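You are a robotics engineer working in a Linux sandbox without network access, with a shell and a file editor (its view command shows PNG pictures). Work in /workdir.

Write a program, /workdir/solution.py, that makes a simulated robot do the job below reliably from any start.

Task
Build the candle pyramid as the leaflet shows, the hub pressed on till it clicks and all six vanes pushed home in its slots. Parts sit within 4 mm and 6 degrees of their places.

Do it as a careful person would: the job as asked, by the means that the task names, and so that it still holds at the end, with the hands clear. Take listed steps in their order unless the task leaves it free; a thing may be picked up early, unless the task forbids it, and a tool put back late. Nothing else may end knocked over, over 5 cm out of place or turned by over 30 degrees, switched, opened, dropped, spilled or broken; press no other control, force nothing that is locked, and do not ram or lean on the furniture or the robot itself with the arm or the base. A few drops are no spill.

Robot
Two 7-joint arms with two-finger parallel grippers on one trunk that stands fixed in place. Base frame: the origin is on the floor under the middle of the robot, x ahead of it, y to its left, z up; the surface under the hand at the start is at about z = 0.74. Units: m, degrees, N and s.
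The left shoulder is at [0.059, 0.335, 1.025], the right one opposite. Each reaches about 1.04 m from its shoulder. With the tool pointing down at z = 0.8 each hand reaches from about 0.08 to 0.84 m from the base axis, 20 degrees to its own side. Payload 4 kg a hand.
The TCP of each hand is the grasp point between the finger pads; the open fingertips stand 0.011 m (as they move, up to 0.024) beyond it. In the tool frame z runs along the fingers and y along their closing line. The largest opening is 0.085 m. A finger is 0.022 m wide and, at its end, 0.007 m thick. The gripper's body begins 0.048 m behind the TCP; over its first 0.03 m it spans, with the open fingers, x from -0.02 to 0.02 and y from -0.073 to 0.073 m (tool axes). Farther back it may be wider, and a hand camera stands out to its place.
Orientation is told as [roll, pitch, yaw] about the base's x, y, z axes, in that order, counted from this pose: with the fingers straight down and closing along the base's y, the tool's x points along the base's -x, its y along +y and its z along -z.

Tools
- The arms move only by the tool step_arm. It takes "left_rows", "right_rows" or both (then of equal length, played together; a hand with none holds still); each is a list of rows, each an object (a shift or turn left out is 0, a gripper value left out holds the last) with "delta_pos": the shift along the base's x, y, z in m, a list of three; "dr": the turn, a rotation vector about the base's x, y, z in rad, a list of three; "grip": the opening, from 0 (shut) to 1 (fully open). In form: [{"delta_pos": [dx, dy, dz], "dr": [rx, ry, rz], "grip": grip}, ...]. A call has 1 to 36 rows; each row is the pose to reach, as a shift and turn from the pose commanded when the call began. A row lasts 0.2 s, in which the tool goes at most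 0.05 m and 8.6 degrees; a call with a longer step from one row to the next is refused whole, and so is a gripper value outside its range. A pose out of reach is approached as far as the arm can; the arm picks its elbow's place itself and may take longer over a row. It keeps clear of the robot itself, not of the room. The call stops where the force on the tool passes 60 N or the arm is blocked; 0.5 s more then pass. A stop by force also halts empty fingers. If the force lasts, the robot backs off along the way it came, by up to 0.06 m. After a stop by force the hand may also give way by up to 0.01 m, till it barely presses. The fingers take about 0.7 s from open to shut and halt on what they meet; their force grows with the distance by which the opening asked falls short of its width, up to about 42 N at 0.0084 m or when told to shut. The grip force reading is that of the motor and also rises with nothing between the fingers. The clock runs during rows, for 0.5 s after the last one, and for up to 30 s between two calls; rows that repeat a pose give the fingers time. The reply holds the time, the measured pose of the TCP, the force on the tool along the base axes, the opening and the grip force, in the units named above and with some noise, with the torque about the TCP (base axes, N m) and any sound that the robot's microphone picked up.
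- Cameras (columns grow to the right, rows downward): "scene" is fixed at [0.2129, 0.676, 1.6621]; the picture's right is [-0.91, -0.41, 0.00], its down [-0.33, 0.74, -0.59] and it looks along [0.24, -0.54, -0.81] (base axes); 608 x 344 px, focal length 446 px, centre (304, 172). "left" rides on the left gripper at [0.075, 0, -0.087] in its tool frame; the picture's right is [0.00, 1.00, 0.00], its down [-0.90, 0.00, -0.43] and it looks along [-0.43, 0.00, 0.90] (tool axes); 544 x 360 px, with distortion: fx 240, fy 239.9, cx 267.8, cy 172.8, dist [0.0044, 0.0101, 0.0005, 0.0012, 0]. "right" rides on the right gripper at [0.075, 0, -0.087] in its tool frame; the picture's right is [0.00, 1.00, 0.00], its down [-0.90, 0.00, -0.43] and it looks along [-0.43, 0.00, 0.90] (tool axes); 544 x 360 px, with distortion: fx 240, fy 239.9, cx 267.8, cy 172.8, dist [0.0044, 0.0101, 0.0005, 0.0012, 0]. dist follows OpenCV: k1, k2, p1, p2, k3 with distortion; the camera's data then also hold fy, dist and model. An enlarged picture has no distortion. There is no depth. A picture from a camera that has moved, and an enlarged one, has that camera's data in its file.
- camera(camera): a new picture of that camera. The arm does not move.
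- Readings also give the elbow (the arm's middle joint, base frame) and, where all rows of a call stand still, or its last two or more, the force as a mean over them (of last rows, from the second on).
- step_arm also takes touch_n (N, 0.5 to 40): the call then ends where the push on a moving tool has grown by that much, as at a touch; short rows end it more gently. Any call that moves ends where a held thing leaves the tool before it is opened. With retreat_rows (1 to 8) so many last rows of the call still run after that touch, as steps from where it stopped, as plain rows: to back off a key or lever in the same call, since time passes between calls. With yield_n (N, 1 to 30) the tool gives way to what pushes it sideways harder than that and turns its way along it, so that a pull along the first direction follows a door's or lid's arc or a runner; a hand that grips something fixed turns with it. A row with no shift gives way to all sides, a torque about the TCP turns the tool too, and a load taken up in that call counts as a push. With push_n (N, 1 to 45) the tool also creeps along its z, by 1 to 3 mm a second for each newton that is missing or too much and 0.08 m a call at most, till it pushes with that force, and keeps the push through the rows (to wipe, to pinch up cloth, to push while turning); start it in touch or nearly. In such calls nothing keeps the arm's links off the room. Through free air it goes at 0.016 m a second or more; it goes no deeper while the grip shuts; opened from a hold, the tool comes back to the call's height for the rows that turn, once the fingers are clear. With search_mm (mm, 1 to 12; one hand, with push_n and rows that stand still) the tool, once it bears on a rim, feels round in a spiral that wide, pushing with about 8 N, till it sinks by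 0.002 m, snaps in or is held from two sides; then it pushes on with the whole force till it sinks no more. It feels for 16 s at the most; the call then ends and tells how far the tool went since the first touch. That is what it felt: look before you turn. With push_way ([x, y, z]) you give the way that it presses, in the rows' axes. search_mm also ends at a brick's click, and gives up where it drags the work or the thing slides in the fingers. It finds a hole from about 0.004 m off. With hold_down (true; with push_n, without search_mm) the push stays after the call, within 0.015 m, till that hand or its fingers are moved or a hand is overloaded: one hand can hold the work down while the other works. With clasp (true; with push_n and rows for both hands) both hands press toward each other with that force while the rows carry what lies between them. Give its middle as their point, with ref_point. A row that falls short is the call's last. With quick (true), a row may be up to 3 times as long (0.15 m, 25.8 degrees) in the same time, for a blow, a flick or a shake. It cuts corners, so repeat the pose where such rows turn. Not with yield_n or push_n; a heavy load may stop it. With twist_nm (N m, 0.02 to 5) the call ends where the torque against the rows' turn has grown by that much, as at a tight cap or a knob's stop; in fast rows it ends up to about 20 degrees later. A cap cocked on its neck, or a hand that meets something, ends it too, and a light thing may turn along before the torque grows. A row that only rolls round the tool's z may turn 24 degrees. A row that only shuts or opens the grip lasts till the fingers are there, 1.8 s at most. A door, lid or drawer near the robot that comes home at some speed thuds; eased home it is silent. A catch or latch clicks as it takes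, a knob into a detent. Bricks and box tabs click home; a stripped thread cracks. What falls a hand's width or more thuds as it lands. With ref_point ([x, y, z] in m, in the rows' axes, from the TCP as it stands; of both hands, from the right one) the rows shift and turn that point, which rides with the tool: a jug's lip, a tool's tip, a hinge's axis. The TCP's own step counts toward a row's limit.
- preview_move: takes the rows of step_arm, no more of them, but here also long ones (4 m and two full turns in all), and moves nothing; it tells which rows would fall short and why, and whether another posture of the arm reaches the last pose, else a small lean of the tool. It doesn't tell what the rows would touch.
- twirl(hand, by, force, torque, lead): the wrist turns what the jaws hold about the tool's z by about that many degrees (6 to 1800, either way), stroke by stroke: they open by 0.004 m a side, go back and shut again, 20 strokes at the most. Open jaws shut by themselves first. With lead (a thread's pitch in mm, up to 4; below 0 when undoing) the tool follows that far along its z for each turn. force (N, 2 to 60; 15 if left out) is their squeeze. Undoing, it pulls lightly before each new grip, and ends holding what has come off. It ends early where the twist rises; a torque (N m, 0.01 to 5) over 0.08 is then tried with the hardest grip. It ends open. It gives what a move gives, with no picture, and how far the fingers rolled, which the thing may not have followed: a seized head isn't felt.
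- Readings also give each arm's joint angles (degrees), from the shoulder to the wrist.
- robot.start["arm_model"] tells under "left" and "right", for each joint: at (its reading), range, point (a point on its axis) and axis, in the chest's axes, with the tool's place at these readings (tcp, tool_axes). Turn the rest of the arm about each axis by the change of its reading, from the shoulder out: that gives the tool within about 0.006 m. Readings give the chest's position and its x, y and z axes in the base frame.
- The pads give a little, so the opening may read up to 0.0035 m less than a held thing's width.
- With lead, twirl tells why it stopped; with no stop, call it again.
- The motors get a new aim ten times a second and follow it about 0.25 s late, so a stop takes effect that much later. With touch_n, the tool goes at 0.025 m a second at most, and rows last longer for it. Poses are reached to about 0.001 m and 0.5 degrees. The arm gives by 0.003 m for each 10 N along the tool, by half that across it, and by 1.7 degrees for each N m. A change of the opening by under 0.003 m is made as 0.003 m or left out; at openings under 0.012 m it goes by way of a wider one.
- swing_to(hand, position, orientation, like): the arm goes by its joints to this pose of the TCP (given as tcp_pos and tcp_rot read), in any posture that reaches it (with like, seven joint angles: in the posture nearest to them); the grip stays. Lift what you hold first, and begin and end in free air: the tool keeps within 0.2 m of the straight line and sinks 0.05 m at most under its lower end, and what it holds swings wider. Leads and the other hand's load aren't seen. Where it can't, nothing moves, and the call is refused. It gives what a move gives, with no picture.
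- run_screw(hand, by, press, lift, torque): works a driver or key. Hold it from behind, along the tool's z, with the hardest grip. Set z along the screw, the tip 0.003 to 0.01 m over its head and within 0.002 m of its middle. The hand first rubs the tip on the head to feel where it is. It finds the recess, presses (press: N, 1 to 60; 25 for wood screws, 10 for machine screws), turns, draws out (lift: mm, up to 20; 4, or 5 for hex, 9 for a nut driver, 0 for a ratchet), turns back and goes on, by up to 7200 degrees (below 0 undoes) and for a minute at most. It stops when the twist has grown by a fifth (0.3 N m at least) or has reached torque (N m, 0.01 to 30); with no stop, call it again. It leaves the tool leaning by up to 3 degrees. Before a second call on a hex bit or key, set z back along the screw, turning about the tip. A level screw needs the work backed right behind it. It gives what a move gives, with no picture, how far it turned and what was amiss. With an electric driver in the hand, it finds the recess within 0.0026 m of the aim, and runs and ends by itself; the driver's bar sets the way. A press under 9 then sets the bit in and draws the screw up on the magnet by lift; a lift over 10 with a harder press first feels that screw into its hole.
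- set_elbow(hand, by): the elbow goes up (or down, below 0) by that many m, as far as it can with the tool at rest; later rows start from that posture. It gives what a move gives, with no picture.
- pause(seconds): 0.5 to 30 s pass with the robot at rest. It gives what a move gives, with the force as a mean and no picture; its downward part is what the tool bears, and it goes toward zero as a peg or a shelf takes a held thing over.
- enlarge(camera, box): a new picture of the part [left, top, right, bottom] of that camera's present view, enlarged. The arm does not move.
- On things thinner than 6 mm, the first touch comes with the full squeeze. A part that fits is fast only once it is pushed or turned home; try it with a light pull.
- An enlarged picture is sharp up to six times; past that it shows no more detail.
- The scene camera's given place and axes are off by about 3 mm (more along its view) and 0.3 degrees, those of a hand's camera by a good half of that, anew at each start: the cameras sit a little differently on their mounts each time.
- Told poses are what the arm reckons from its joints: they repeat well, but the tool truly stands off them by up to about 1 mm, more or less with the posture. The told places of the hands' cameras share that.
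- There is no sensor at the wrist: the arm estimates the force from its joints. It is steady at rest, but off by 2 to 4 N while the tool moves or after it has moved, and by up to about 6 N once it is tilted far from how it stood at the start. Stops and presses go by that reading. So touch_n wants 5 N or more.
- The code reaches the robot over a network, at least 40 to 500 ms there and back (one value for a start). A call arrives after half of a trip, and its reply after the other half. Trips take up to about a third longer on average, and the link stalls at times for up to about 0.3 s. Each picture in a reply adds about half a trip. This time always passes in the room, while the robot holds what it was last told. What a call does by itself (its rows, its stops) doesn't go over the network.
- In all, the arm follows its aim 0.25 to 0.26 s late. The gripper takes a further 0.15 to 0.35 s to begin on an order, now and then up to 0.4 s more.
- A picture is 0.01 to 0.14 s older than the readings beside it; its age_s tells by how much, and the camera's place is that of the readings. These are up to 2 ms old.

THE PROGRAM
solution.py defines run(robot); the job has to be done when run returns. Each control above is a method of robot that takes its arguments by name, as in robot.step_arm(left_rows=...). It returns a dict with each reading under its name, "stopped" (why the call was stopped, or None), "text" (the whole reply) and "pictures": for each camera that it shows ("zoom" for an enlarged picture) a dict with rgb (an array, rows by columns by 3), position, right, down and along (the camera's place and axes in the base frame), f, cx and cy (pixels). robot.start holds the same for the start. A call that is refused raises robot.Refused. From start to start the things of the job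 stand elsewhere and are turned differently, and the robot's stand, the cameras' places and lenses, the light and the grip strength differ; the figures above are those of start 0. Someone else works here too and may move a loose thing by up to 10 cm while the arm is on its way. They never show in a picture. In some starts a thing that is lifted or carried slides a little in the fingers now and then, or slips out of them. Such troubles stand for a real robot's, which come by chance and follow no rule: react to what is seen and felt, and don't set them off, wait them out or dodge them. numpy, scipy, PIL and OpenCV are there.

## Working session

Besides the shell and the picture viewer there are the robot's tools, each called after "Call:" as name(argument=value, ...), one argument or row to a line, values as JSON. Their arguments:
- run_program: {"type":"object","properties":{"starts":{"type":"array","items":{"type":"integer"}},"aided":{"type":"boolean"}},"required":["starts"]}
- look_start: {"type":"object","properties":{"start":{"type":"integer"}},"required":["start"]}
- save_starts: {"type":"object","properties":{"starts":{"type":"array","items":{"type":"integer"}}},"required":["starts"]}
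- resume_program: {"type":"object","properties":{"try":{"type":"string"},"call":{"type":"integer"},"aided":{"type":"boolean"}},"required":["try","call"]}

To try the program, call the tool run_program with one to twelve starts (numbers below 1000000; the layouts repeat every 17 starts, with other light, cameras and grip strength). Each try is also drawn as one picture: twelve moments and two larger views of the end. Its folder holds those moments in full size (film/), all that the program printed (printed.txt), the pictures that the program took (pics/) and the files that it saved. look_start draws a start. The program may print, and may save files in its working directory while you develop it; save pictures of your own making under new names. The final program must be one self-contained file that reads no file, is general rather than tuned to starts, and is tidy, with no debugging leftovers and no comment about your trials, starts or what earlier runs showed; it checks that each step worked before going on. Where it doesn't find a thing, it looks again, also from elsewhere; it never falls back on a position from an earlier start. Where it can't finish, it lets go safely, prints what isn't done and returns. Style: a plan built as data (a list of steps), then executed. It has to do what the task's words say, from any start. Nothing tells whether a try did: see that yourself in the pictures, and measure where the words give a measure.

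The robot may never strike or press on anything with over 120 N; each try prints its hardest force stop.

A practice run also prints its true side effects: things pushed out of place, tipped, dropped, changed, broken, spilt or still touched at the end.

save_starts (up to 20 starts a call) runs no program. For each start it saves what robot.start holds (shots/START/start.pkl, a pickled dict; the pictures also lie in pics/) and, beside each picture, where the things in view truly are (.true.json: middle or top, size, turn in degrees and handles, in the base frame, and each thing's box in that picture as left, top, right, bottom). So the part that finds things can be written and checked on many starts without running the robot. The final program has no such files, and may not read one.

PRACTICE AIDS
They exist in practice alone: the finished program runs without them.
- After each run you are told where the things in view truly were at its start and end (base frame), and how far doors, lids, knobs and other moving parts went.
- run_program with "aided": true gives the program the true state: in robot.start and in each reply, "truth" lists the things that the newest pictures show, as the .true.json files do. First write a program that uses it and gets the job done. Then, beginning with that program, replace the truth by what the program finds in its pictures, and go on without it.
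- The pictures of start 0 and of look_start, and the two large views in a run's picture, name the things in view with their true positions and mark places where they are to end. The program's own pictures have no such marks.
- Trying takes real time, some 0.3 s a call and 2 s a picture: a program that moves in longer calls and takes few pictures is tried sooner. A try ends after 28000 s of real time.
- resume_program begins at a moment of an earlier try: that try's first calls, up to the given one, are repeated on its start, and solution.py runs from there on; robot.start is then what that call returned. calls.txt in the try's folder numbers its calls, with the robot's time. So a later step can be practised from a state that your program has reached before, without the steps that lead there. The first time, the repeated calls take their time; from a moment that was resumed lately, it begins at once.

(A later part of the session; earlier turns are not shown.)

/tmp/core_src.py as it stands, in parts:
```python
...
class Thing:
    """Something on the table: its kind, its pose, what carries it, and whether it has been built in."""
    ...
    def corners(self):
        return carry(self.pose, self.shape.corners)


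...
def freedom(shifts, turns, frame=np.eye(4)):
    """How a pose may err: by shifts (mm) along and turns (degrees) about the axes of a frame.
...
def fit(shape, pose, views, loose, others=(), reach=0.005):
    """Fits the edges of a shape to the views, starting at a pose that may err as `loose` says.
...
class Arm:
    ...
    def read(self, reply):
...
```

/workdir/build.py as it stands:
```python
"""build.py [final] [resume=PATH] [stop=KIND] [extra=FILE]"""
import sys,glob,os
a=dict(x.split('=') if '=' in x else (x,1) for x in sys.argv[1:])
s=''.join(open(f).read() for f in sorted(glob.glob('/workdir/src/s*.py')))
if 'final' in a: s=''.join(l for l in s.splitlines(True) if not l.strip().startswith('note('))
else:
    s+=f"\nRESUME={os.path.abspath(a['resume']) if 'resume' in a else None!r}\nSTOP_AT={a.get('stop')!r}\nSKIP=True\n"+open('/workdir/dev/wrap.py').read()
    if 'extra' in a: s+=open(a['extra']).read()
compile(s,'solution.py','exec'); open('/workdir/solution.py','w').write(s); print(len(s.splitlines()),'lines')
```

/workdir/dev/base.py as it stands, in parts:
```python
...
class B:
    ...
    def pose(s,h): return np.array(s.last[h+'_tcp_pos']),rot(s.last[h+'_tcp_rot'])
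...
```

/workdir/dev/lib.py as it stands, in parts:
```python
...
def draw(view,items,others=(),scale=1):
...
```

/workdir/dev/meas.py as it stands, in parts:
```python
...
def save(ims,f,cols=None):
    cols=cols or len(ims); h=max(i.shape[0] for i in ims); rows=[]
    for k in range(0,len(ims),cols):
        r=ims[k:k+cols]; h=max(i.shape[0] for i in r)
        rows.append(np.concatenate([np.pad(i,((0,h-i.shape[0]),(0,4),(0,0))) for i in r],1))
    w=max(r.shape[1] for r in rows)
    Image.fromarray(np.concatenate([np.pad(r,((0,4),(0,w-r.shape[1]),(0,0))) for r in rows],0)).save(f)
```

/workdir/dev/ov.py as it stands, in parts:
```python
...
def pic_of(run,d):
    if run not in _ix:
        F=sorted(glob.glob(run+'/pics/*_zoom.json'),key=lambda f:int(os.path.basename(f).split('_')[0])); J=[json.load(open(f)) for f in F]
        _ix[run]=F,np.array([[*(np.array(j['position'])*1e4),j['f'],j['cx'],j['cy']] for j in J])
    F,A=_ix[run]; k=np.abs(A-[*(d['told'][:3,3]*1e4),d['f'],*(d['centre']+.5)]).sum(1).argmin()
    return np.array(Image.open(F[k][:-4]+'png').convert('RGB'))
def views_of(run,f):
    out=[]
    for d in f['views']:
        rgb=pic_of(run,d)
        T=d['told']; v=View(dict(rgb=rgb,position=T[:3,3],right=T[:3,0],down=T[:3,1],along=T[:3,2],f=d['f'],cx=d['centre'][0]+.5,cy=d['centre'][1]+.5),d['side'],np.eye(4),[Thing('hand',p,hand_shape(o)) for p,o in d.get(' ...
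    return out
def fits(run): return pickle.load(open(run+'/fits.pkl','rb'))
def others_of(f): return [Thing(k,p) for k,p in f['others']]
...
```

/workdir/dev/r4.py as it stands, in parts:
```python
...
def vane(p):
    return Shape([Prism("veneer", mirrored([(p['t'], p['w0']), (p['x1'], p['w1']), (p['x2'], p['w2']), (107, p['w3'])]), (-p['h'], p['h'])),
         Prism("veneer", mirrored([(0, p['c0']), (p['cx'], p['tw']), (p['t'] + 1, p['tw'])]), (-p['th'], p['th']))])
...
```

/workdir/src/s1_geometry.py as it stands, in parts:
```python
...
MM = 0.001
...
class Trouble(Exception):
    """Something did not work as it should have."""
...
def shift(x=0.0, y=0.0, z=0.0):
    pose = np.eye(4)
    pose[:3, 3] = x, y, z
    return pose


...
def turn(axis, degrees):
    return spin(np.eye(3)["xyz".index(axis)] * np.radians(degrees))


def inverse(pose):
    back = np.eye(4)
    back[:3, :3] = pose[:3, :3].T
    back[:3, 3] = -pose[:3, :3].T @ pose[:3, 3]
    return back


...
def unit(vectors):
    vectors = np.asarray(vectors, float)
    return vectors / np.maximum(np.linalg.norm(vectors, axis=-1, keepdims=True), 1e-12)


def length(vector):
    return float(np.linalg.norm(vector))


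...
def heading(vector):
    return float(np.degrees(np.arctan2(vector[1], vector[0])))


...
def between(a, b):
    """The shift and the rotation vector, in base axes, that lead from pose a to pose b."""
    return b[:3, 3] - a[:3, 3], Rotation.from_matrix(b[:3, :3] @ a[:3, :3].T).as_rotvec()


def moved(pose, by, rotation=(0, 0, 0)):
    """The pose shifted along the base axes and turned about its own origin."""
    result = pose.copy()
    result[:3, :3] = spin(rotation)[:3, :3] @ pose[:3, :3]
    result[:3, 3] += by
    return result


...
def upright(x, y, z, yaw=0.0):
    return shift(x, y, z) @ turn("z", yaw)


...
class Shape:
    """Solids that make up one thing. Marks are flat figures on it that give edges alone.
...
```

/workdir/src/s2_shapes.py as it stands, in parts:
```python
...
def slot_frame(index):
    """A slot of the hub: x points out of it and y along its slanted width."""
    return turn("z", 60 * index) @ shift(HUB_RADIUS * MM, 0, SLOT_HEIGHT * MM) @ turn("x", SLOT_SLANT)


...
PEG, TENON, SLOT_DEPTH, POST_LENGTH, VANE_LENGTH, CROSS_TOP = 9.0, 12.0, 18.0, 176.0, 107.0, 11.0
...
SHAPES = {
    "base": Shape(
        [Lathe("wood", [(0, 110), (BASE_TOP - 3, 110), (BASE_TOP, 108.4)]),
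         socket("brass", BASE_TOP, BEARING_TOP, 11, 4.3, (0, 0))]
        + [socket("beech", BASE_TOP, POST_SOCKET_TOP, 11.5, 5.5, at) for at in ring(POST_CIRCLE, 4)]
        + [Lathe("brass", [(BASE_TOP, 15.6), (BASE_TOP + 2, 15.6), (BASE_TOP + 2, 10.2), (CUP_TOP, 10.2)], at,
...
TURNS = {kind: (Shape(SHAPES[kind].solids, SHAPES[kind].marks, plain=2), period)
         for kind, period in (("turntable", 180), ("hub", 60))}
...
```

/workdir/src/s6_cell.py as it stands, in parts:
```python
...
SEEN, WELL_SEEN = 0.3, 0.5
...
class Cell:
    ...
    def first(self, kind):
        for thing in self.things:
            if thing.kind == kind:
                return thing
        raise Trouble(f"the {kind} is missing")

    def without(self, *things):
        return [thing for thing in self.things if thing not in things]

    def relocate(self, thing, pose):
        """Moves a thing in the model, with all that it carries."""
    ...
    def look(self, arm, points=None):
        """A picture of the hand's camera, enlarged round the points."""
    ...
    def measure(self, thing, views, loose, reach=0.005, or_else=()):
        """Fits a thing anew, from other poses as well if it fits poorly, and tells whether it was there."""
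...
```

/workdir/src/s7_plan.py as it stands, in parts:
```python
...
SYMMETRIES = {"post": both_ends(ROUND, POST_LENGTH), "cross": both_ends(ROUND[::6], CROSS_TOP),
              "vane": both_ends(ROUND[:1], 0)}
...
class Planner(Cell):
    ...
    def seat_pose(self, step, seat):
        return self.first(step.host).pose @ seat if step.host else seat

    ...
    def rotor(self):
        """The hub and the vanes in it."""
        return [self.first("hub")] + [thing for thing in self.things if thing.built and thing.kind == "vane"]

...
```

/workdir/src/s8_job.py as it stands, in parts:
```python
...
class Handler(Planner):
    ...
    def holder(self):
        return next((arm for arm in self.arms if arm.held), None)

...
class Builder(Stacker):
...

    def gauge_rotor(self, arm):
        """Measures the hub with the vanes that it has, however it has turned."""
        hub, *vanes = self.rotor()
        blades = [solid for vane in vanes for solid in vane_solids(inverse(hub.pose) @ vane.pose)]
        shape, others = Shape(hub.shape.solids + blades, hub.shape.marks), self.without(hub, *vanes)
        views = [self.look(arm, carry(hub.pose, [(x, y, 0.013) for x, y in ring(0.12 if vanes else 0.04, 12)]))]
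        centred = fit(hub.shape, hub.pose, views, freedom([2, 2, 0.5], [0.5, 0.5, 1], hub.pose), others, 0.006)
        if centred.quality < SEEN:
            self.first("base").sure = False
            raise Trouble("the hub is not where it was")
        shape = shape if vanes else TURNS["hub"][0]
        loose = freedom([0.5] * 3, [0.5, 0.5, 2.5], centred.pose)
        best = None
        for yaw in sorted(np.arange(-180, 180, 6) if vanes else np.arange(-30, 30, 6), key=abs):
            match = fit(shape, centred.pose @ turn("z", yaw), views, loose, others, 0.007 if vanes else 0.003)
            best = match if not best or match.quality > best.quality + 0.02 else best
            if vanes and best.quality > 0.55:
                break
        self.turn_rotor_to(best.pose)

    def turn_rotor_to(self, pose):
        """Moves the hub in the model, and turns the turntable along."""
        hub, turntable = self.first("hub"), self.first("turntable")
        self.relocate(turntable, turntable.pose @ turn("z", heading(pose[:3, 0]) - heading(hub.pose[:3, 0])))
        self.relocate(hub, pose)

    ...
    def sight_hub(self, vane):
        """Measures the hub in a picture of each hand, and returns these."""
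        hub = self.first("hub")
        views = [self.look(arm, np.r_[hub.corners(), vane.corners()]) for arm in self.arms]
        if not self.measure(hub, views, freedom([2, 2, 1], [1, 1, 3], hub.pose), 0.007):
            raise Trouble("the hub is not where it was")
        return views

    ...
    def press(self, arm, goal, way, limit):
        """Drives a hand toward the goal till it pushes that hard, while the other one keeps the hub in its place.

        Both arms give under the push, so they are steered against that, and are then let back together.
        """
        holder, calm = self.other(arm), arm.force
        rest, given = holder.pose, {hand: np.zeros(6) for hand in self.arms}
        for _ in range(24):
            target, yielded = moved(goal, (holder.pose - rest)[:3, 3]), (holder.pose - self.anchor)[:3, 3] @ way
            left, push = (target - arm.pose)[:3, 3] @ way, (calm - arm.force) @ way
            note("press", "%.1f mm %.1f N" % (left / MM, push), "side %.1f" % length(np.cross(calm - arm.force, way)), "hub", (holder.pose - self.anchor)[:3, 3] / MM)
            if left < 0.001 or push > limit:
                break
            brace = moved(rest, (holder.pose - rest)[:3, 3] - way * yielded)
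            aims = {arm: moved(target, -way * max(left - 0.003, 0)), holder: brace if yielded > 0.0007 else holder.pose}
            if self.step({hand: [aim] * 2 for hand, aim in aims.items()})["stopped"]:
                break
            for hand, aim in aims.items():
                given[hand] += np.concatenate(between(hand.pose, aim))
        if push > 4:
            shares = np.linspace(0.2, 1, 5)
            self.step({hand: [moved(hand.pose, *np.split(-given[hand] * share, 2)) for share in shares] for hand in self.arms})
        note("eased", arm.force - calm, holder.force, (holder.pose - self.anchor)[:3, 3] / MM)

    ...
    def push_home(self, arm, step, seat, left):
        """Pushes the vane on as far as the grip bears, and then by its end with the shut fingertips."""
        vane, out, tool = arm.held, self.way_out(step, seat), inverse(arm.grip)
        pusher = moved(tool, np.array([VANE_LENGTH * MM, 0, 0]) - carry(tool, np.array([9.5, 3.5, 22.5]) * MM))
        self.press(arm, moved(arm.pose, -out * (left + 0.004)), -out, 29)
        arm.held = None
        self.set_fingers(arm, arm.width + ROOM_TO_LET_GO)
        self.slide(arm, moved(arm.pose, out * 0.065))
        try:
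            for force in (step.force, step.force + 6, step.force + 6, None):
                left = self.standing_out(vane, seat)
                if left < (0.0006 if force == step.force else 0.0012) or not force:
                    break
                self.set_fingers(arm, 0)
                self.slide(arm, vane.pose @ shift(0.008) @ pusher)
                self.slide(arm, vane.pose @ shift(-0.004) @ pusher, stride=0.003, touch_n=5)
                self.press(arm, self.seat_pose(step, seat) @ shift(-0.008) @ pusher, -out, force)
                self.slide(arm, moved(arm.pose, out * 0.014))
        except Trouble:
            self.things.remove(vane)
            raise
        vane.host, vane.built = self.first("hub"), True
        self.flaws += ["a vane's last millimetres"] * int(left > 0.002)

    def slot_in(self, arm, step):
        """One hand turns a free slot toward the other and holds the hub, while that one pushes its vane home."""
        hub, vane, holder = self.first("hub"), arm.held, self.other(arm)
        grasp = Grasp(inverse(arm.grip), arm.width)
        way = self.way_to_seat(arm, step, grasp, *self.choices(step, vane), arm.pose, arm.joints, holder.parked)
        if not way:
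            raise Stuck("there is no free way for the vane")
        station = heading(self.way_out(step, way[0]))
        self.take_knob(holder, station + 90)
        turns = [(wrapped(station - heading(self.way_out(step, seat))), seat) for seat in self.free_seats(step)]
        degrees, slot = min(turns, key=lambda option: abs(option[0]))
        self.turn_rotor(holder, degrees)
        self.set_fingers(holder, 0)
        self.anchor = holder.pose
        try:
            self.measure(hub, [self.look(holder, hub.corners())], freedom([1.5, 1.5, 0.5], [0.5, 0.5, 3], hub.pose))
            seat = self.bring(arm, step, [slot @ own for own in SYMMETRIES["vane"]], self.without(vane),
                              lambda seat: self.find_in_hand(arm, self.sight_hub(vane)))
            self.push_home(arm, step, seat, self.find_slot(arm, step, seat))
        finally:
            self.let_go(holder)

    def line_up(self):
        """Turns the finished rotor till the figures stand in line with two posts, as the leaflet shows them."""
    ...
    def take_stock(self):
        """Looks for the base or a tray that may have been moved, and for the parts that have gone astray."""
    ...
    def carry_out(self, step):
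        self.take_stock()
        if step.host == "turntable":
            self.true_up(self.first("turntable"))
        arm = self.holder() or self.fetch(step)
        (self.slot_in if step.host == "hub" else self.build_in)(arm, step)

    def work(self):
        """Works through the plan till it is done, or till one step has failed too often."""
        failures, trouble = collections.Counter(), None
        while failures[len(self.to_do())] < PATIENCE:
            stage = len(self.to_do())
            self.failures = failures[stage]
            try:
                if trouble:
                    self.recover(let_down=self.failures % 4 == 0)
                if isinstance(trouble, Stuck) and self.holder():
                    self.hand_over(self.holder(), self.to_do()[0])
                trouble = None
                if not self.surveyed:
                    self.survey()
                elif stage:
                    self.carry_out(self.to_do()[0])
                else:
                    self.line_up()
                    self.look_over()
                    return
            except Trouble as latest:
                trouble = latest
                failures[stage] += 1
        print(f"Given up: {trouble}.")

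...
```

```bash
cd /workdir && cat > dev/lr.sh <<'EOF'
#!/bin/bash
# lr.sh RUN FROM TO [width]: log lines of these calls, with moves
awk -v a=$2 -v b=$3 '{n=substr($1,2)+0; if (n>=a && n<=b) print}' /workdir/runs/$1/log.txt | sed -E 's/ [0-9]+s c[0-9]+\]/]/; s/ q \[[-0-9 ]*\]//; s/views \[[0-9, ]*\] //; s/ +/ /g; s/\[ /[/g; s/step_arm //; s/the force on the tool changed.*/TOUCH/; s/, / /g' | cut -c1-${4:-150}
EOF
chmod +x dev/lr.sh; dev/lr.sh 022_start15 690 746 125 | grep -v 'fit vane'
```

```text
[690] . right 16 [0.4303 -0.0406 0.9762] [-48.2 18.9 -174.5] F [0.0 -0.9 -4.3] w 0.0032 
[692] fit hub q 0.74 n 259 moved [-0.36 0.13 -0.09] [-0.07 -0.02 -0.41] -> [545.53 30.73 949.45] tilt 0.5@35 yaw -154.3
[692] find_in_hand[1] vane q 0.66 n 189 moved [-0.93 -0.86 0.75] [-0.21 -0.27 0.22] -> [499.29 7.3 963.19] tilt 45.5@116 yaw 
[693] . right 3 [0.4463 -0.0308 0.9749] [-48.6 19.1 -175.1] F [-1.1 -3.0 -2.6] w 0.0032 
[694] . right 2 [0.4456 -0.0311 0.9749] [-48.4 18.4 -174.9] F [0.7 -4.0 -3.9] w 0.0032 
[695] . right 2 [0.4466 -0.0315 0.9754] [-48.9 18.7 -175.7] F [0.2 -2.3 -1.5] w 0.0032 
[696] . right 2 [0.4458 -0.031 0.9755] [-48.1 18.9 -174.9] F [-0.5 -1.7 -1.3] w 0.0032 
[698] fit hub q 0.76 n 267 moved [-0.09 0.05 0.04] [-0.02 -0.02 -0.02] -> [545.45 30.77 949.49] tilt 0.5@38 yaw -154.4
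[698] find_in_hand[1] vane q 0.68 n 223 moved [-0.17 -0.01 0.08] [0.08 -0.05 -0.1 ] -> [515.03 16.26 962.58] tilt 45.5@115 ya
[698] TRY 0.0 [20.82 0.29 0.39]
[698] press 11.3 mm 0.0 N side 0.0 hub [0. 0. 0.]
[699] . left 2 [0.5461 0.03 0.9981] [0.3 0.2 -63.3] F [-0.5 -1.6 2.0] w 0.0177 
[699] . right 2 [0.4485 -0.0293 0.9743] [-48.4 18.4 -175.0] F [-1.7 -2.0 -1.5] w 0.0032 
[699] press 8.2 mm 1.2 N side 0.3 hub [0. 0. 0.]
[700] . left 2 [0.5466 0.0304 0.9981] [0.3 0.3 -63.2] F [1.1 -0.4 1.5] w 0.018 
[700] . right 2 [0.4508 -0.029 0.975] [-48.8 18.5 -175.0] F [-2.7 -2.3 -2.2] w 0.0032 
[700] press 6.6 mm 2.2 N side 1.0 hub [0.5 0.4 0. ]
[701] . left 2 [0.5473 0.0313 0.998] [0.2 0.2 -63.3] F [2.5 0.3 1.5] w 0.018 
[701] . right 2 [0.4525 -0.0277 0.9754] [-48.4 18.6 -174.8] F [-5.0 -3.9 -2.0] w 0.0027 
[701] press 5.5 mm 5.0 N side 0.7 hub [1.2 1.3 -0.1]
[702] . left 2 [0.5475 0.0319 0.9981] [0.3 0.2 -63.2] F [5.5 1.3 1.1] w 0.018 
[702] . right 2 [0.4533 -0.0267 0.9751] [-48.1 18.8 -174.9] F [-6.0 -6.5 -0.6] w 0.0032 
[702] press 4.8 mm 7.0 N side 2.0 hub [1.4 1.9 0. ]
[703] . left 2 [0.5449 0.0306 0.9979] [0.7 0.2 -63.5] F [3.8 0.9 1.2] w 0.0177 
[703] . right 2 [0.4567 -0.0244 0.9743] [-48.8 18.5 -175.5] F [-3.9 -3.6 -0.4] w 0.0032 
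[703] press -2.2 mm 3.9 N side 0.9 hub [-1.2 0.6 -0.2]
[703] eased [-3.4 -1.9 0.9] [3.8 0.9 1.2] [-1.2 0.6 -0.2]
[705] fit hub q 0.74 n 297 moved [-1.07 0.49 0.06] [-0.1 -0.58 0.07] -> [544.63 31.22 949.55] tilt 0.5@112 yaw -154.3
[705] vane rel [7.63 0.24 -0.08] [-0.34 -0.62 -0.26] 0.69
[705] press 11.6 mm 0.0 N side 0.0 hub [-1.2 0.6 -0.2]
[706] . left 2 [0.5449 0.0305 0.9979] [0.7 0.3 -63.5] F [3.8 0.8 1.3] w 0.0177 
[706] . right 2 [0.4596 -0.0234 0.9742] [-48.4 18.6 -175.2] F [-5.4 -4.1 -2.7] w 0.0032 
[706] press 8.5 mm 1.6 N side 2.3 hub [-1.2 0.5 -0.2]
[707] . left 2 [0.5458 0.0309 0.9982] [0.5 0.2 -63.4] F [5.2 1.4 1.5] w 0.0177 
[707] . right 2 [0.4607 -0.0222 0.9745] [-48.6 18.5 -175.5] F [-8.8 -5.0 -0.6] w 0.0032 
[707] press 8.0 mm 5.0 N side 0.9 hub [-0.3 0.9 0.1]
[708] . left 2 [0.5466 0.0323 0.9981] [0.6 0.2 -63.4] F [6.4 2.5 1.2] w 0.018 
[708] . right 2 [0.4619 -0.0215 0.9749] [-48.7 18.4 -175.2] F [-11.2 -8.8 0.2] w 0.0032 
[708] press 8.0 mm 8.8 N side 1.6 hub [0.5 2.3 0. ]
[709] . left 2 [0.5468 0.0333 0.9981] [0.7 0.2 -63.3] F [9.2 3.5 1.6] w 0.018 
[709] . right 2 [0.4624 -0.0203 0.9752] [-48.5 18.2 -175.1] F [-14.3 -9.1 2.8] w 0.0032 
[709] press 7.6 mm 11.8 N side 3.2 hub [0.7 3.3 0. ]
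[710] . left 2 [0.5459 0.0332 0.9982] [1.0 0.2 -63.4] F [11.5 4.3 1.9] w 0.018 
[710] . right 2 [0.4635 -0.0186 0.9748] [-48.9 18.2 -175.4] F [-15.8 -10.7 4.5] w 0.0032 
[710] press 5.0 mm 13.8 N side 5.0 hub [-0.2 3.2 0.1]
[711] . left 2 [0.5455 0.0327 0.9982] [1.2 0.3 -63.4] F [12.4 3.7 1.6] w 0.018 
[711] . right 2 [0.4657 -0.0171 0.9739] [-49.0 18.6 -175.5] F [-16.3 -9.8 3.1] w 0.0032 
[711] press 1.8 mm 13.9 N side 3.5 hub [-0.6 2.7 0.1]
[712] . left 2 [0.5457 0.0328 0.9982] [1.1 0.3 -63.3] F [13.3 3.8 1.6] w 0.018 
[712] . right 2 [0.4672 -0.0167 0.9741] [-48.8 18.4 -175.5] F [-16.6 -9.2 1.9] w 0.0032 
[712] press 0.5 mm 13.9 N side 2.3 hub [-0.4 2.8 0.1]
[713] . left 5 [0.5446 0.0323 0.998] [1.1 0.3 -63.4] F [3.6 1.4 1.4] w 0.018 
[713] . right 5 [0.467 -0.0172 0.9743] [-48.5 18.3 -175.3] F [-3.9 -3.9 -0.6] w 0.0027 
[713] eased [0. -0.3 -0.2] [3.6 1.4 1.4] [-1.5 2.3 -0.1]
[714] . right 1 0.15294117647058825 [0.4696 -0.0159 0.9746] [-48.8 18.6 -175.5] F [1.3 -1.0 -0.7] w 0.0128 
[715] . right 6 [0.4109 -0.0443 0.975] [-48.8 18.6 -175.5] F [0.6 -1.2 -2.8] w 0.0128 
[717] fit hub q 0.71 n 271 moved [-1.63 -0.35 -0.2 ] [0.12 -0.61 1.42] -> [543.26 30.92 949.35] tilt 0.8@160 yaw -152.9
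[717] vane rel [2.97 -0.05 0.23] [0.72 -0.61 -0.43] 0.65
[718] . right 1 0.0 [0.411 -0.0441 0.9749] [-48.8 18.5 -175.5] F [0.7 -1.2 -2.7] w 0.0 
[719] . right 2 [0.4128 -0.0432 0.974] [-47.6 19.8 -173.7] F [0.5 -1.2 -2.1] w 0.0 
[720] . right 5 {'touch_n': 5} [0.423 -0.0373 0.974] [-47.9 19.4 -173.7] F [-0.8 -0.8 -0.1] w 0.0 
[720] press 7.1 mm 0.0 N side 0.0 hub [-3.1 0.4 -0.2]
[721] . left 2 [0.5437 0.0308 0.9981] [0.8 0.2 -63.3] F [1.9 -2.0 1.2] w 0.0177 
[721] . right 2 [0.4256 -0.0389 0.9749] [-48.4 19.6 -173.8] F [-5.0 -1.5 0.4] w 0.0 
[721] press 6.3 mm 4.1 N side 1.3 hub [-2.4 0.8 0. ]
[722] . left 2 [0.5445 0.0317 0.998] [0.8 0.3 -63.4] F [3.3 -1.1 1.4] w 0.0177 
[722] . right 2 [0.4262 -0.0381 0.9749] [-48.9 19.7 -173.2] F [-7.5 -4.1 3.0] w 0.0 
[722] press 6.5 mm 7.5 N side 3.1 hub [-1.6 1.7 -0.1]
[723] . left 2 [0.5454 0.033 0.9981] [0.9 0.3 -63.4] F [4.1 0.1 1.2] w 0.0177 
[723] . right 2 [0.4268 -0.0367 0.9756] [-48.6 19.3 -173.2] F [-11.2 -8.1 6.7] w 0.0 
[723] press 6.7 mm 12.5 N side 7.1 hub [-0.7 3. 0. ]
[724] . left 2 [0.5459 0.0338 0.9982] [1.0 0.4 -63.5] F [4.9 1.3 1.1] w 0.0177 
[724] . right 2 [0.4274 -0.0354 0.976] [-48.6 19.3 -173.0] F [-15.6 -11.6 13.3] w 0.0 
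[724] press 6.4 mm 18.0 N side 13.8 hub [-0.2 3.8 0.1]
[725] . left 2 [0.5458 0.0347 0.9978] [1.0 0.2 -63.3] F [7.3 3.3 1.3] w 0.0177 
[725] . right 2 [0.4273 -0.0346 0.9755] [-48.9 19.6 -173.4] F [-20.6 -14.7 17.1] w 0.0 
[725] press 6.5 mm 23.9 N side 17.6 hub [-0.3 4.7 -0.3]
[726] . left 2 [0.5462 0.0349 0.9978] [0.9 0.3 -63.5] F [8.8 4.2 1.6] w 0.0177 
[726] . right 2 [0.4275 -0.0338 0.9759] [-49.0 19.5 -173.2] F [-25.1 -16.6 20.0] w 0.0 
[726] press 6.4 mm 28.8 N side 20.4 hub [0.1 4.9 -0.3]
[727] . left 2 [0.5455 0.0357 0.9981] [0.8 0.1 -63.1] F [12.2 5.0 1.8] w 0.0177 
[727] . right 2 [0.4274 -0.033 0.9756] [-48.8 19.5 -173.2] F [-32.2 -20.3 26.2] w 0.0 
[727] press 5.8 mm 36.8 N side 26.6 hub [-0.6 5.7 0. ]
[728] . left 5 [0.5453 0.0359 0.9982] [0.6 0.0 -63.0] F [-1.3 -3.0 1.7] w 0.0177 
[728] . right 5 [0.4276 -0.0335 0.9768] [-48.8 19.7 -173.4] F [-2.1 -1.0 -0.1] w 0.0 
[728] eased [-1.3 -0.2 0. ] [-1.3 -3. 1.7] [-0.8 5.9 0.1]
[729] . right 2 [0.4151 -0.0399 0.9763] [-48.8 19.7 -173.5] F [-0.4 -0.3 -3.8] w 0.0 
[731] fit hub q 0.69 n 277 moved [3.04 4.67 0.18] [-1.43 0.68 2.48] -> [546.03 35. 949.54] tilt 1.7@95 yaw -150.4
[731] vane rel [1.46 0.02 0. ] [0.68 -0.3 0.75] 0.72
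[732] . right 1 0.0 [0.4151 -0.0397 0.9762] [-48.8 19.6 -173.4] F [-0.4 -0.1 -3.8] w 0.0 
[733] . right 4 [0.4219 -0.0457 0.9783] [-46.5 18.1 -169.9] F [-1.1 -1.8 -2.8] w 0.0 
[734] . right 6 {'touch_n': 5} [0.432 -0.0385 0.9803] [-46.5 18.1 -169.9] F [-1.3 0.5 -2.2] w 0.0 
[734] press 5.0 mm 0.0 N side 0.0 hub [-0.2 5.7 0.2]
[735] . left 2 [0.545 0.0361 0.9982] [0.9 0.2 -62.9] F [2.1 -1.3 1.6] w 0.0177 
[735] . right 2 [0.4309 -0.0382 0.9792] [-46.8 18.8 -170.2] F [-8.3 -5.7 4.2] w 0.0 
[735] press 5.2 mm 9.0 N side 6.9 hub [-1.1 6.1 0.1]
[736] . left 2 [0.5448 0.0368 0.9982] [1.0 0.3 -62.8] F [4.5 0.2 2.2] w 0.0177 
[736] . right 2 [0.4308 -0.0374 0.9791] [-47.3 18.2 -170.2] F [-13.7 -10.2 12.1] w 0.0 
[736] press 5.1 mm 15.8 N side 14.9 hub [-1.3 6.8 0.1]
[737] . left 2 [0.545 0.0373 0.9982] [0.8 0.3 -62.9] F [6.8 1.4 2.5] w 0.0177 
[737] . right 2 [0.4308 -0.0367 0.9786] [-47.8 18.8 -170.4] F [-19.8 -12.9 17.6] w 0.0 
[737] press 5.2 mm 22.5 N side 20.2 hub [-1.1 7.3 0.1]
[738] . left 2 [0.5445 0.0384 0.9981] [0.6 0.2 -62.9] F [9.7 3.6 2.4] w 0.0177 
[738] . right 2 [0.4306 -0.0353 0.9788] [-47.2 18.6 -170.0] F [-24.6 -15.4 21.7] w 0.0 
[738] press 4.8 mm 27.9 N side 24.3 hub [-1.6 8.4 0. ]
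[739] . left 2 [0.5441 0.0384 0.9982] [0.9 0.1 -62.8] F [12.7 3.8 2.5] w 0.0177 
[739] . right 2 [0.4303 -0.0351 0.9784] [-47.1 18.6 -170.2] F [-31.0 -19.1 26.2] w 0.0 
[739] press 4.6 mm 35.3 N side 28.8 hub [-2. 8.4 0.1]
[740] . left 2 [0.544 0.0393 0.9981] [0.8 0.2 -63.0] F [15.0 5.5 2.6] w 0.0177 
[740] . right 2 [0.4305 -0.0343 0.9785] [-47.2 18.5 -170.0] F [-35.8 -22.0 29.8] w 0.0 
[740] press 4.4 mm 40.9 N side 32.4 hub [-2.1 9.3 0. ]
[741] . left 2 [0.5427 0.0397 0.9981] [1.0 0.4 -63.1] F [17.5 7.5 2.5] w 0.0177 
[741] . right 2 [0.4293 -0.0327 0.9781] [-47.6 18.3 -170.4] F [-36.7 -22.1 32.9] w 0.0 
[741] press 3.7 mm 41.7 N side 35.4 hub [-3.4 9.7 0. ]
[742] . left 2 [0.5435 0.0403 0.998] [0.7 0.1 -63.0] F [18.4 8.5 2.4] w 0.0177 
[742] . right 2 [0.4292 -0.0303 0.9784] [-47.9 18.0 -170.0] F [-36.9 -23.0 29.3] w 0.0 
[742] press 3.8 mm 42.3 N side 32.0 hub [-2.6 10.3 -0.1]
[743] . left 5 [0.5429 0.0403 0.9982] [0.8 0.1 -63.0] F [-1.3 -3.4 2.4] w 0.0177 
[743] . right 5 [0.4288 -0.0303 0.9787] [-47.7 18.2 -170.0] F [0.2 -5.4 -1.4] w 0.0 
[743] eased [1.5 -5.9 0.8] [-1.3 -3.4 2.4] [-3.2 10.3 0.1]
[744] . right 2 [0.4166 -0.0367 0.9779] [-47.7 18.2 -170.1] F [0.6 -2.2 -2.3] w 0.0 
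[746] fit hub q 0.74 n 248 moved [-2.74 4.7 0.21] [-1.25 -0.51 1.52] -> [543.53 39.18 949.77] tilt 3.0@104 yaw -148.9
[746] vane rel [0.08 -0.29 -0.1 ] [0.41 -0.86 0.49] 0.67
```

```bash
cd /workdir && grep -n "STEP" runs/022_start15/log.txt | cut -c1-60; dev/lr.sh 022_start15 648 668 135 | grep -v 'fit vane'
```

```text
1:[341 0s c0] ===== STEP vane
103:[402 770s c2] ===== STEP vane
197:[455 848s c4] ===== STEP vane
301:[516 934s c6] ===== STEP vane
401:[575 1018s c8] ===== STEP vane
555:[663 1127s c12] ===== STEP vane
[648] . left 2 [0.5428 0.035 0.9973] [0.2 -0.2 -65.0] F [13.7 5.5 0.6] w 0.018 
[648] . right 2 [0.4643 -0.0164 0.9735] [-48.0 18.9 -174.6] F [-15.5 -11.6 -0.5] w 0.0032 
[648] press 0.3 mm 15.8 N side 3.4 hub [-1. 4.1 -0.1]
[649] . left 5 [0.5425 0.0344 0.9973] [0.2 0.0 -64.9] F [-0.1 0.0 0.9] w 0.018 
[649] . right 5 [0.4642 -0.0168 0.9733] [-48.0 18.8 -174.7] F [-1.9 -5.0 -2.6] w 0.0032 
[649] eased [-0.3 -0.8 1.3] [-0.1 0. 0.9] [-1.3 3.5 -0.1]
[650] . right 1 0.15294117647058825 [0.4638 -0.0175 0.9734] [-47.8 18.6 -174.8] F [0.9 -0.4 -2.6] w 0.0128 
[651] . right 6 [0.406 -0.0437 0.9743] [-48.2 18.9 -174.4] F [-0.1 -1.0 -0.7] w 0.0128 
[653] fit hub q 0.73 n 236 moved [-1.74 1.09 -0.11] [-0.4 -0.56 0.07] -> [543.23 32.04 949.47] tilt 0.8@113 yaw -94.3
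[653] vane rel [1.51 -0.18 0.04] [0.33 -0. -0.14] 0.66
[654] . right 1 0.0 [0.4062 -0.0436 0.9742] [-48.2 18.9 -174.4] F [-0.2 -1.2 -0.6] w 0.0 
[655] . right 2 [0.4128 -0.0389 0.9751] [-47.8 19.6 -174.3] F [-1.6 -1.6 -2.1] w 0.0 
[656] . right 5 {'touch_n': 5} [0.4243 -0.0344 0.9751] [-47.8 19.6 -174.8] F [0.6 -1.6 -2.4] w 0.0 
[656] press 5.1 mm 0.0 N side 0.0 hub [-1.7 2.8 0.1]
[657] . left 2 [0.5421 0.0337 0.9976] [0.0 -0.1 -64.8] F [-1.5 -1.9 2.0] w 0.018 
[657] . right 2 [0.4268 -0.0331 0.9747] [-48.2 19.8 -174.4] F [0.8 0.0 -1.3] w 0.0 
[657] press 2.3 mm -0.9 N side 1.7 hub [-1.7 2.8 0.2]
[658] . left 2 [0.5421 0.0338 0.9976] [-0.1 -0.1 -64.8] F [-1.6 -2.0 2.3] w 0.018 
[658] . right 2 [0.4288 -0.0323 0.9764] [-48.2 19.9 -174.4] F [1.0 -1.5 -2.8] w 0.0 
[658] press 0.2 mm -0.4 N side 0.4 hub [-1.7 2.9 0.2]
[658] eased [0.4 0.1 -0.4] [-1.6 -2. 2.3] [-1.7 2.9 0.2]
[659] . right 2 [0.4159 -0.0386 0.9763] [-48.1 19.5 -174.5] F [-0.2 -1.9 -2.3] w 0.0 
[661] fit hub q 0.69 n 282 moved [-0.05 -0.65 0.08] [0.32 -0.19 0.51] -> [543.26 31.52 949.55] tilt 0.7@140 yaw -93.8
[661] vane rel [-0.62 0.47 -0.75] [0.58 3.79 4.58] 0.62
[662] . left 1 0.3294117647058823 [0.5421 0.0339 0.9972] [0.3 -0.4 -64.8] F [-1.5 -1.9 1.6] w 0.0275 
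[663] . left 6 [0.5418 0.0343 1.0674] [0.3 -0.5 -64.8] F [-2.1 -0.7 0.3] w 0.0275 
[663] ===== STEP vane
[664] . left 21 [0.4567 0.4525 1.1715] [-0.1 0.4 128.0] F [-2.2 -2.0 0.6] w 0.0275 
[665] . left 2 [0.4539 0.4722 1.1762] [0.2 0.0 120.1] F [-2.0 -1.8 0.9] w 0.0275 
[665] GRASP right vane [345.99 -177.42 762.72] tilt 90.0@-171 yaw -80.9 lean 18 vs axis 90 cost 0.9 room 18
[666] . right 1 0.24705882352941172 [0.4161 -0.0385 0.9762] [-48.1 19.5 -174.5] F [1.0 -1.1 -3.0] w 0.0207 
[667] . right 18 [0.3625 -0.2781 0.8618] [-0.2 18.2 -81.2] F [-0.2 -2.0 -1.9] w 0.0207 
```

```bash
cd /workdir && ls runs/022_start15/pics | grep -E '^(65[0-9]|66[01]|31[0-9]|32[01])_' | grep png | head -30; cat dev/ov.py | head -30; grep -n "VANE\b\|VANE_\|def vane_solids" -A0 src/s2_shapes.py; sed -n '/^def vane_solids/,/^$/p' src/s2_shapes.py
```

```text
653_zoom.png
655_zoom.png
656_zoom.png
661_zoom.png
"""ov.py RUN [calls or kinds...]: overlays of logged fits -> pics/m.png"""
from lib import *
from PIL import Image
_ix={}
def pic_of(run,d):
    if run not in _ix:
        F=sorted(glob.glob(run+'/pics/*_zoom.json'),key=lambda f:int(os.path.basename(f).split('_')[0])); J=[json.load(open(f)) for f in F]
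        _ix[run]=F,np.array([[*(np.array(j['position'])*1e4),j['f'],j['cx'],j['cy']] for j in J])
    F,A=_ix[run]; k=np.abs(A-[*(d['told'][:3,3]*1e4),d['f'],*(d['centre']+.5)]).sum(1).argmin()
    return np.array(Image.open(F[k][:-4]+'png').convert('RGB'))
def views_of(run,f):
    out=[]
    for d in f['views']:
        rgb=pic_of(run,d)
        T=d['told']; v=View(dict(rgb=rgb,position=T[:3,3],right=T[:3,0],down=T[:3,1],along=T[:3,2],f=d['f'],cx=d['centre'][0]+.5,cy=d['centre'][1]+.5),d['side'],np.eye(4),[Thing('hand',p,hand_shape(o)) for p,o in d.get('hands') or [(d['tool'],d['opening'])]]); v.camera=d['camera']; v.n=d['n']; out.append(v)
    return out
def fits(run): return pickle.load(open(run+'/fits.pkl','rb'))
def others_of(f): return [Thing(k,p) for k,p in f['others']]
if __name__=='__main__':
    run='/workdir/runs/'+sys.argv[1]; ims=[]; cols=3
    for f in fits(run):
        if (str(f['call']) in sys.argv[2:] or f['kind'] in sys.argv[2:]) and len(f['views'])<=4:
            for v in views_of(run,f):
                im=draw(v,[(SHAPES[f['kind']],f['pose'])],others_of(f)); cv2.putText(im,f"{v.n} {f['kind']} {f['q']:.2f}",(4,16),0,0.55,(255,255,255),2); ims.append(im)
    save(ims[:16],'/workdir/pics/m.png',3 if len(ims)<10 else 4)
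18:def vane_solids(frame=np.eye(4)):
--
21:        [(21.3, 11), (96.3, 23.9), (104, 17.9), (VANE_LENGTH, 8)], [(0, 2.9), (3.2, 5.1), (22.3, 5.1)])]
--
28:PEG, TENON, SLOT_DEPTH, POST_LENGTH, VANE_LENGTH, CROSS_TOP = 9.0, 12.0, 18.0, 176.0, 107.0, 11.0
29:POST_ROW, VANE_RACKS = (-96, -32, 32, 96), list(itertools.product((-31, -156), (-97, -144, -191)))
--
74:           for x, y in VANE_RACKS for side in (-4.5, 4.5)]),
--
90:    + [("vane", shift(x * MM, y * MM, 7.5 * MM) @ turn("y", -9.8) @ turn("x", 90)) for x, y in VANE_RACKS],
def vane_solids(frame=np.eye(4)):
    """A vane from the tip of its tang on along x."""
    return [Prism("veneer", mirrored(half), (-1.75, 1.75), frame) for half in (
        [(21.3, 11), (96.3, 23.9), (104, 17.9), (VANE_LENGTH, 8)], [(0, 2.9), (3.2, 5.1), (22.3, 5.1)])]
```

```bash
cd /workdir/dev && python3 ov.py 022_start15 661 731 | tail -3; python3 - <<'EOF'
from PIL import Image
im=Image.open('/workdir/pics/m.png'); print(im.size)
EOF
```

```text
(2192, 1448)
```

```bash
cd /workdir/dev && python3 - <<'EOF'
from ov import *
run='/workdir/runs/022_start15'; ims=[]
for c in (661,731):
    F=[f for f in fits(run) if f['call']==c and f['kind']=='vane']; f=max(F,key=lambda f:f['q'])
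    for v in views_of(run,f): ims.append(draw(v,[(SHAPES['vane'],f['pose'])],others_of(f)))
save(ims,'/workdir/pics/m.png',2)
EOF
```

```text
(no output)
```

View /workdir/pics/m.png

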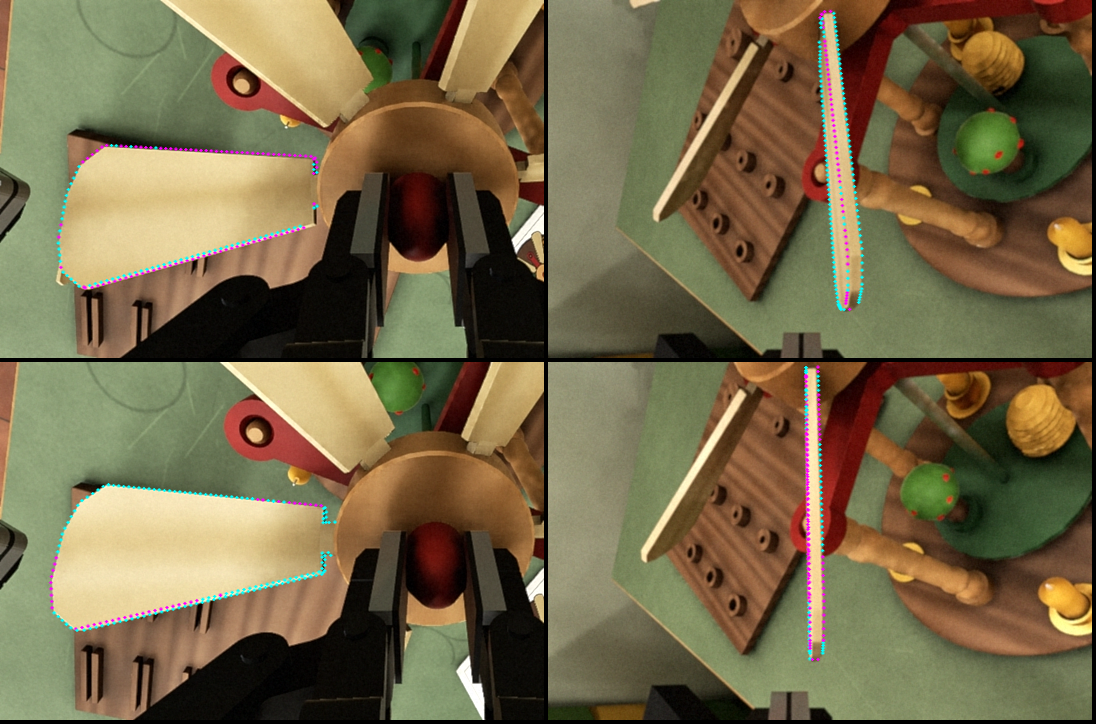

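```bash
cd /workdir/dev && dev=1 python3 - <<'EOF'
from ov import *
run='/workdir/runs/022_start15'; ims=[]
for f in fits(run):
    if 640<=f['call']<=700 and (f['kind']=='hub'): print(f['call'],f['tag'],f['kind'],[v['n'] for v in f['views']],'%.2f'%f['q'])
seen=set()
for f in fits(run):
    if 650<=f['call']<=692 and f['kind']=='hub':
        for v,d in zip(views_of(run,f),f['views']):
            if v.n in seen or d['side']!='left': continue
            seen.add(v.n); im=np.ascontiguousarray(pic_of(run,d)); cv2.putText(im,str(v.n),(4,16),0,0.6,(255,255,255),2); ims.append(im)
save(ims[:6],'/workdir/pics/m.png',3)
EOF
```

```text
640 fit hub [639, 640] 0.70
653 fit hub [652, 653] 0.73
661 fit hub [660, 661] 0.69
676 gauge_rotor[1] hub [676] 0.59
689 fit hub [689] 0.77
692 fit hub [691, 692] 0.74
698 fit hub [697, 698] 0.76
```

View /workdir/pics/m.png

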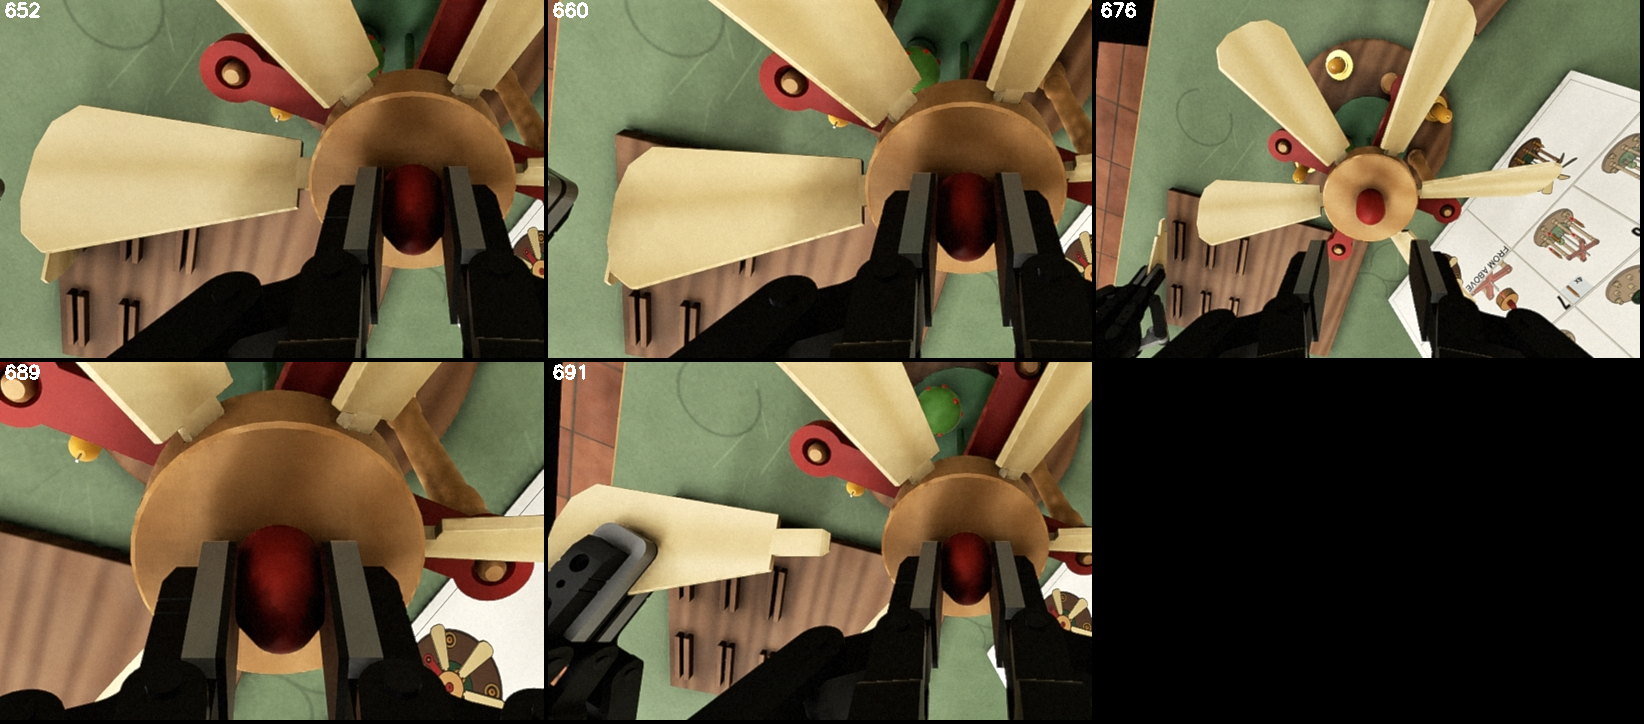

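```bash
cd /workdir/dev && python3 - <<'EOF'
from ov import *
run='/workdir/runs/022_start15'
for f in fits(run):
    if f['call'] in (653,661,676,692,705,717,731,746) and f['kind']=='hub':
        V=views_of(run,f); hub=f['pose']; out=[]
        for k in range(6):
            for own in SYMMETRIES['vane'][:1]:
                home=hub@slot_frame(k)@shift(-SLOT_DEPTH*MM)
                m=max((fit(SHAPES['vane'],p,V,freedom([2,1,1],[2,4,4],home@shift(0.01)),[Thing('hub',hub)],0.01) for p in (home,home@shift(.01)@turn('y',4)@turn('z',4)@shift(-.01))),key=lambda m:m.quality)
                r=inverse(home)@m.pose
                if m.quality>0.35 and m.count>60: out.append('h%.0f q%.2f %s %s'%(heading(home[:3,0]),m.quality,np.round(r[:3,3]*1000,1),np.round(np.degrees(between(np.eye(4),r)[1]),1)))
        print(f['call'],len(V),' | '.join(out))
EOF
```

```text
653 2 h86 q0.64 [ 0.1 -0.5 -0.1] [ 1.3 -0.9  1. ] | h146 q0.66 [-0.1 -0.3 -0. ] [-0.7 -0.5 -0.1] | h-154 q0.66 [ 1.1 -0.2  0.1] [ 0.3  0.  -0.1]
661 2 h86 q0.68 [-0.4 -0.3 -1.2] [0.9 3.8 4.1] | h146 q0.70 [-0.4  0.4 -0.5] [-0.7  3.7  4.5] | h-154 q0.61 [-0.6  0.4 -0.8] [0.6 3.8 4.6]
676 1 h32 q0.64 [-0.  -0.3  0.1] [ 1.4 -0.3  1.2] | h92 q0.89 [-0.2 -0.  -0. ] [ 0.6 -0.1  1. ] | h152 q0.94 [-0.2  0.2  0.3] [ 0.8 -0.   1.2] | h-148 q0.72 [-0.1  0.3 -0.2] [-0.2  0.1  0.8]
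692 2 h86 q0.73 [-0.1 -0.4 -0.1] [ 0.5  0.6 -1. ] | h146 q0.80 [-0.2 -0.3 -0.3] [ 0.1 -0.2  0.5]
705 2 h-154 q0.49 [4.1 0.3 0. ] [ 0.  -0.3 -0. ] | h-94 q0.64 [-0.3 -0.7 -0.5] [-0.7 -1.2  1.8] | h86 q0.63 [-0.2 -0.4 -0.1] [ 1.4 -0.1  0.5] | h146 q0.69 [-0.2 -0.3 -0.1] [-0.4 -0.3  0.6]
717 2 h-153 q0.57 [1.6 0.4 0.3] [-0.7 -1.1 -0.4] | h87 q0.68 [-0.1 -0.5 -0.2] [ 1.7 -1.1  1. ] | h147 q0.64 [-0.  -0.2 -0.1] [-0.3 -0.8  0.1]
731 2 h-150 q0.72 [1.4 0.  0. ] [ 0.7 -0.3  0.7] | h150 q0.76 [ 0.  -0.2  0. ] [-0.4  0.1  1.1]
746 2 h-149 q0.67 [-0.1 -0.3 -0.1] [ 0.4 -0.9  0.5] | h151 q0.73 [ 0.  -0.3  0.1] [-0.6 -0.4  0.4]
```

```bash
cd /workdir && python3 - <<'EOF'
import re
p='src/s8_job.py'; s=open(p).read()
def rep(a,b):
    global s
    assert s.count(a)==1,(s.count(a),a); s=s.replace(a,b)
rep('''        hub, *vanes = self.rotor()
        blades =''','''        hub, *vanes = self.rotor()
        self.relocate(hub, upright(*self.first("cross").pose[:2, 3], hub.pose[2, 3], heading(hub.pose[:3, 0])))
        blades =''')
rep('''        Both arms give under the push, so they are steered against that, and are then let back together.
''','''        Both arms give under the push, so they are steered against that, and are then let back together.
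        The pushing hand yields to a hard force from the side.
''')
rep('''            target, yielded = moved(goal, (holder.pose - rest)[:3, 3]), (holder.pose - self.anchor)[:3, 3] @ way
            left, push = (target - arm.pose)[:3, 3] @ way, (calm - arm.force) @ way
''','''            target, strayed = moved(goal, (holder.pose - rest)[:3, 3]), (holder.pose - self.anchor)[:3, 3] * [1, 1, 0]
            left, push = (target - arm.pose)[:3, 3] @ way, (calm - arm.force) @ way
''')
rep('''            brace = moved(rest, (holder.pose - rest)[:3, 3] - way * yielded)
            aims = {arm: moved(target, -way * max(left - 0.003, 0)), holder: brace if yielded > 0.0007 else holder.pose}
''','''            side = arm.force - calm + push * way
            aims = {arm: moved(target, unit(side) * 0.0005 * max(length(side) - 4, 0) - way * max(left - 0.003, 0)),
                    holder: moved(rest, (holder.pose - rest)[:3, 3] - strayed) if length(strayed) > 0.0007 else holder.pose}
''')
rep("np.array([9.5, 3.5, 22.5])","np.array([9.5, 0, 22.5])")
rep("self.press(arm, self.seat_pose(step, seat) @ shift(-0.008) @ pusher, -out, force)","self.press(arm, vane.pose @ shift(-left - 0.008) @ pusher, -vane.pose[:3, 0], force)")
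rep('''        vane.host, vane.built = self.first("hub"), True
''','''        vane.pose, vane.host, vane.built = self.seat_pose(step, seat), self.first("hub"), True
''')
rep('''                else:
                    self.line_up()
''','''                else:
                    self.take_stock()
                    self.line_up()
''')
open(p,'w').write(s)
EOF
sed -n '/^def unit/,/^$/p' src/s1_geometry.py
```

```text
def unit(vectors):
    vectors = np.asarray(vectors, float)
    return vectors / np.maximum(np.linalg.norm(vectors, axis=-1, keepdims=True), 1e-12)
```

```bash
cd /workdir && python3 - <<'EOF'
p='src/s8_job.py'; s=open(p).read()
def rep(a,b):
    global s
    assert s.count(a)==1,(s.count(a),a); s=s.replace(a,b)
rep('''    def gauge_rotor(self, arm):
''','''    def gauge_hub(self, views, loose):
        hub = self.first("hub")
        match = fit(hub.shape, hub.pose, views, loose, self.without(hub), 0.007)
        if match.quality < SEEN:
            self.first("base").sure = False
            raise Trouble("the hub is not where it was")
        self.turn_rotor_to(match.pose)

    def gauge_rotor(self, arm):
''')
rep('''        shape, others = Shape(hub.shape.solids + blades, hub.shape.marks), self.without(hub, *vanes)
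''','''        shape = Shape(hub.shape.solids + blades, hub.shape.marks) if vanes else TURNS["hub"][0]
''')
rep('''        centred = fit(hub.shape, hub.pose, views, freedom([2, 2, 0.5], [0.5, 0.5, 1], hub.pose), others, 0.006)
        if centred.quality < SEEN:
            self.first("base").sure = False
            raise Trouble("the hub is not where it was")
        shape = shape if vanes else TURNS["hub"][0]
        loose = freedom([0.5] * 3, [0.5, 0.5, 2.5], centred.pose)
        best = None
''','''        self.gauge_hub(views, freedom([2, 2, 0.5], [0.5, 0.5, 1], hub.pose))
        loose, best = freedom([0.5] * 3, [0.5, 0.5, 2.5], hub.pose), None
''')
rep("match = fit(shape, centred.pose @ turn(\"z\", yaw), views, loose, others, 0.007 if vanes else 0.003)","match = fit(shape, hub.pose @ turn(\"z\", yaw), views, loose, self.without(hub, *vanes), 0.007 if vanes else 0.003)")
rep('''        if not self.measure(hub, views, freedom([2, 2, 1], [1, 1, 3], hub.pose), 0.007):
            raise Trouble("the hub is not where it was")
''','''        self.gauge_hub(views, freedom([2, 2, 1], [1, 1, 3], hub.pose))
''')
rep("self.measure(hub, [self.look(holder, hub.corners())], freedom([1.5, 1.5, 0.5], [0.5, 0.5, 3], hub.pose))","self.gauge_hub([self.look(holder, hub.corners())], freedom([1.5, 1.5, 0.5], [0.5, 0.5, 3], hub.pose))")
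open(p,'w').write(s)
EOF
python3 build.py resume=runs/020_start3/state_318.pkl
```

```text
2230 lines
```

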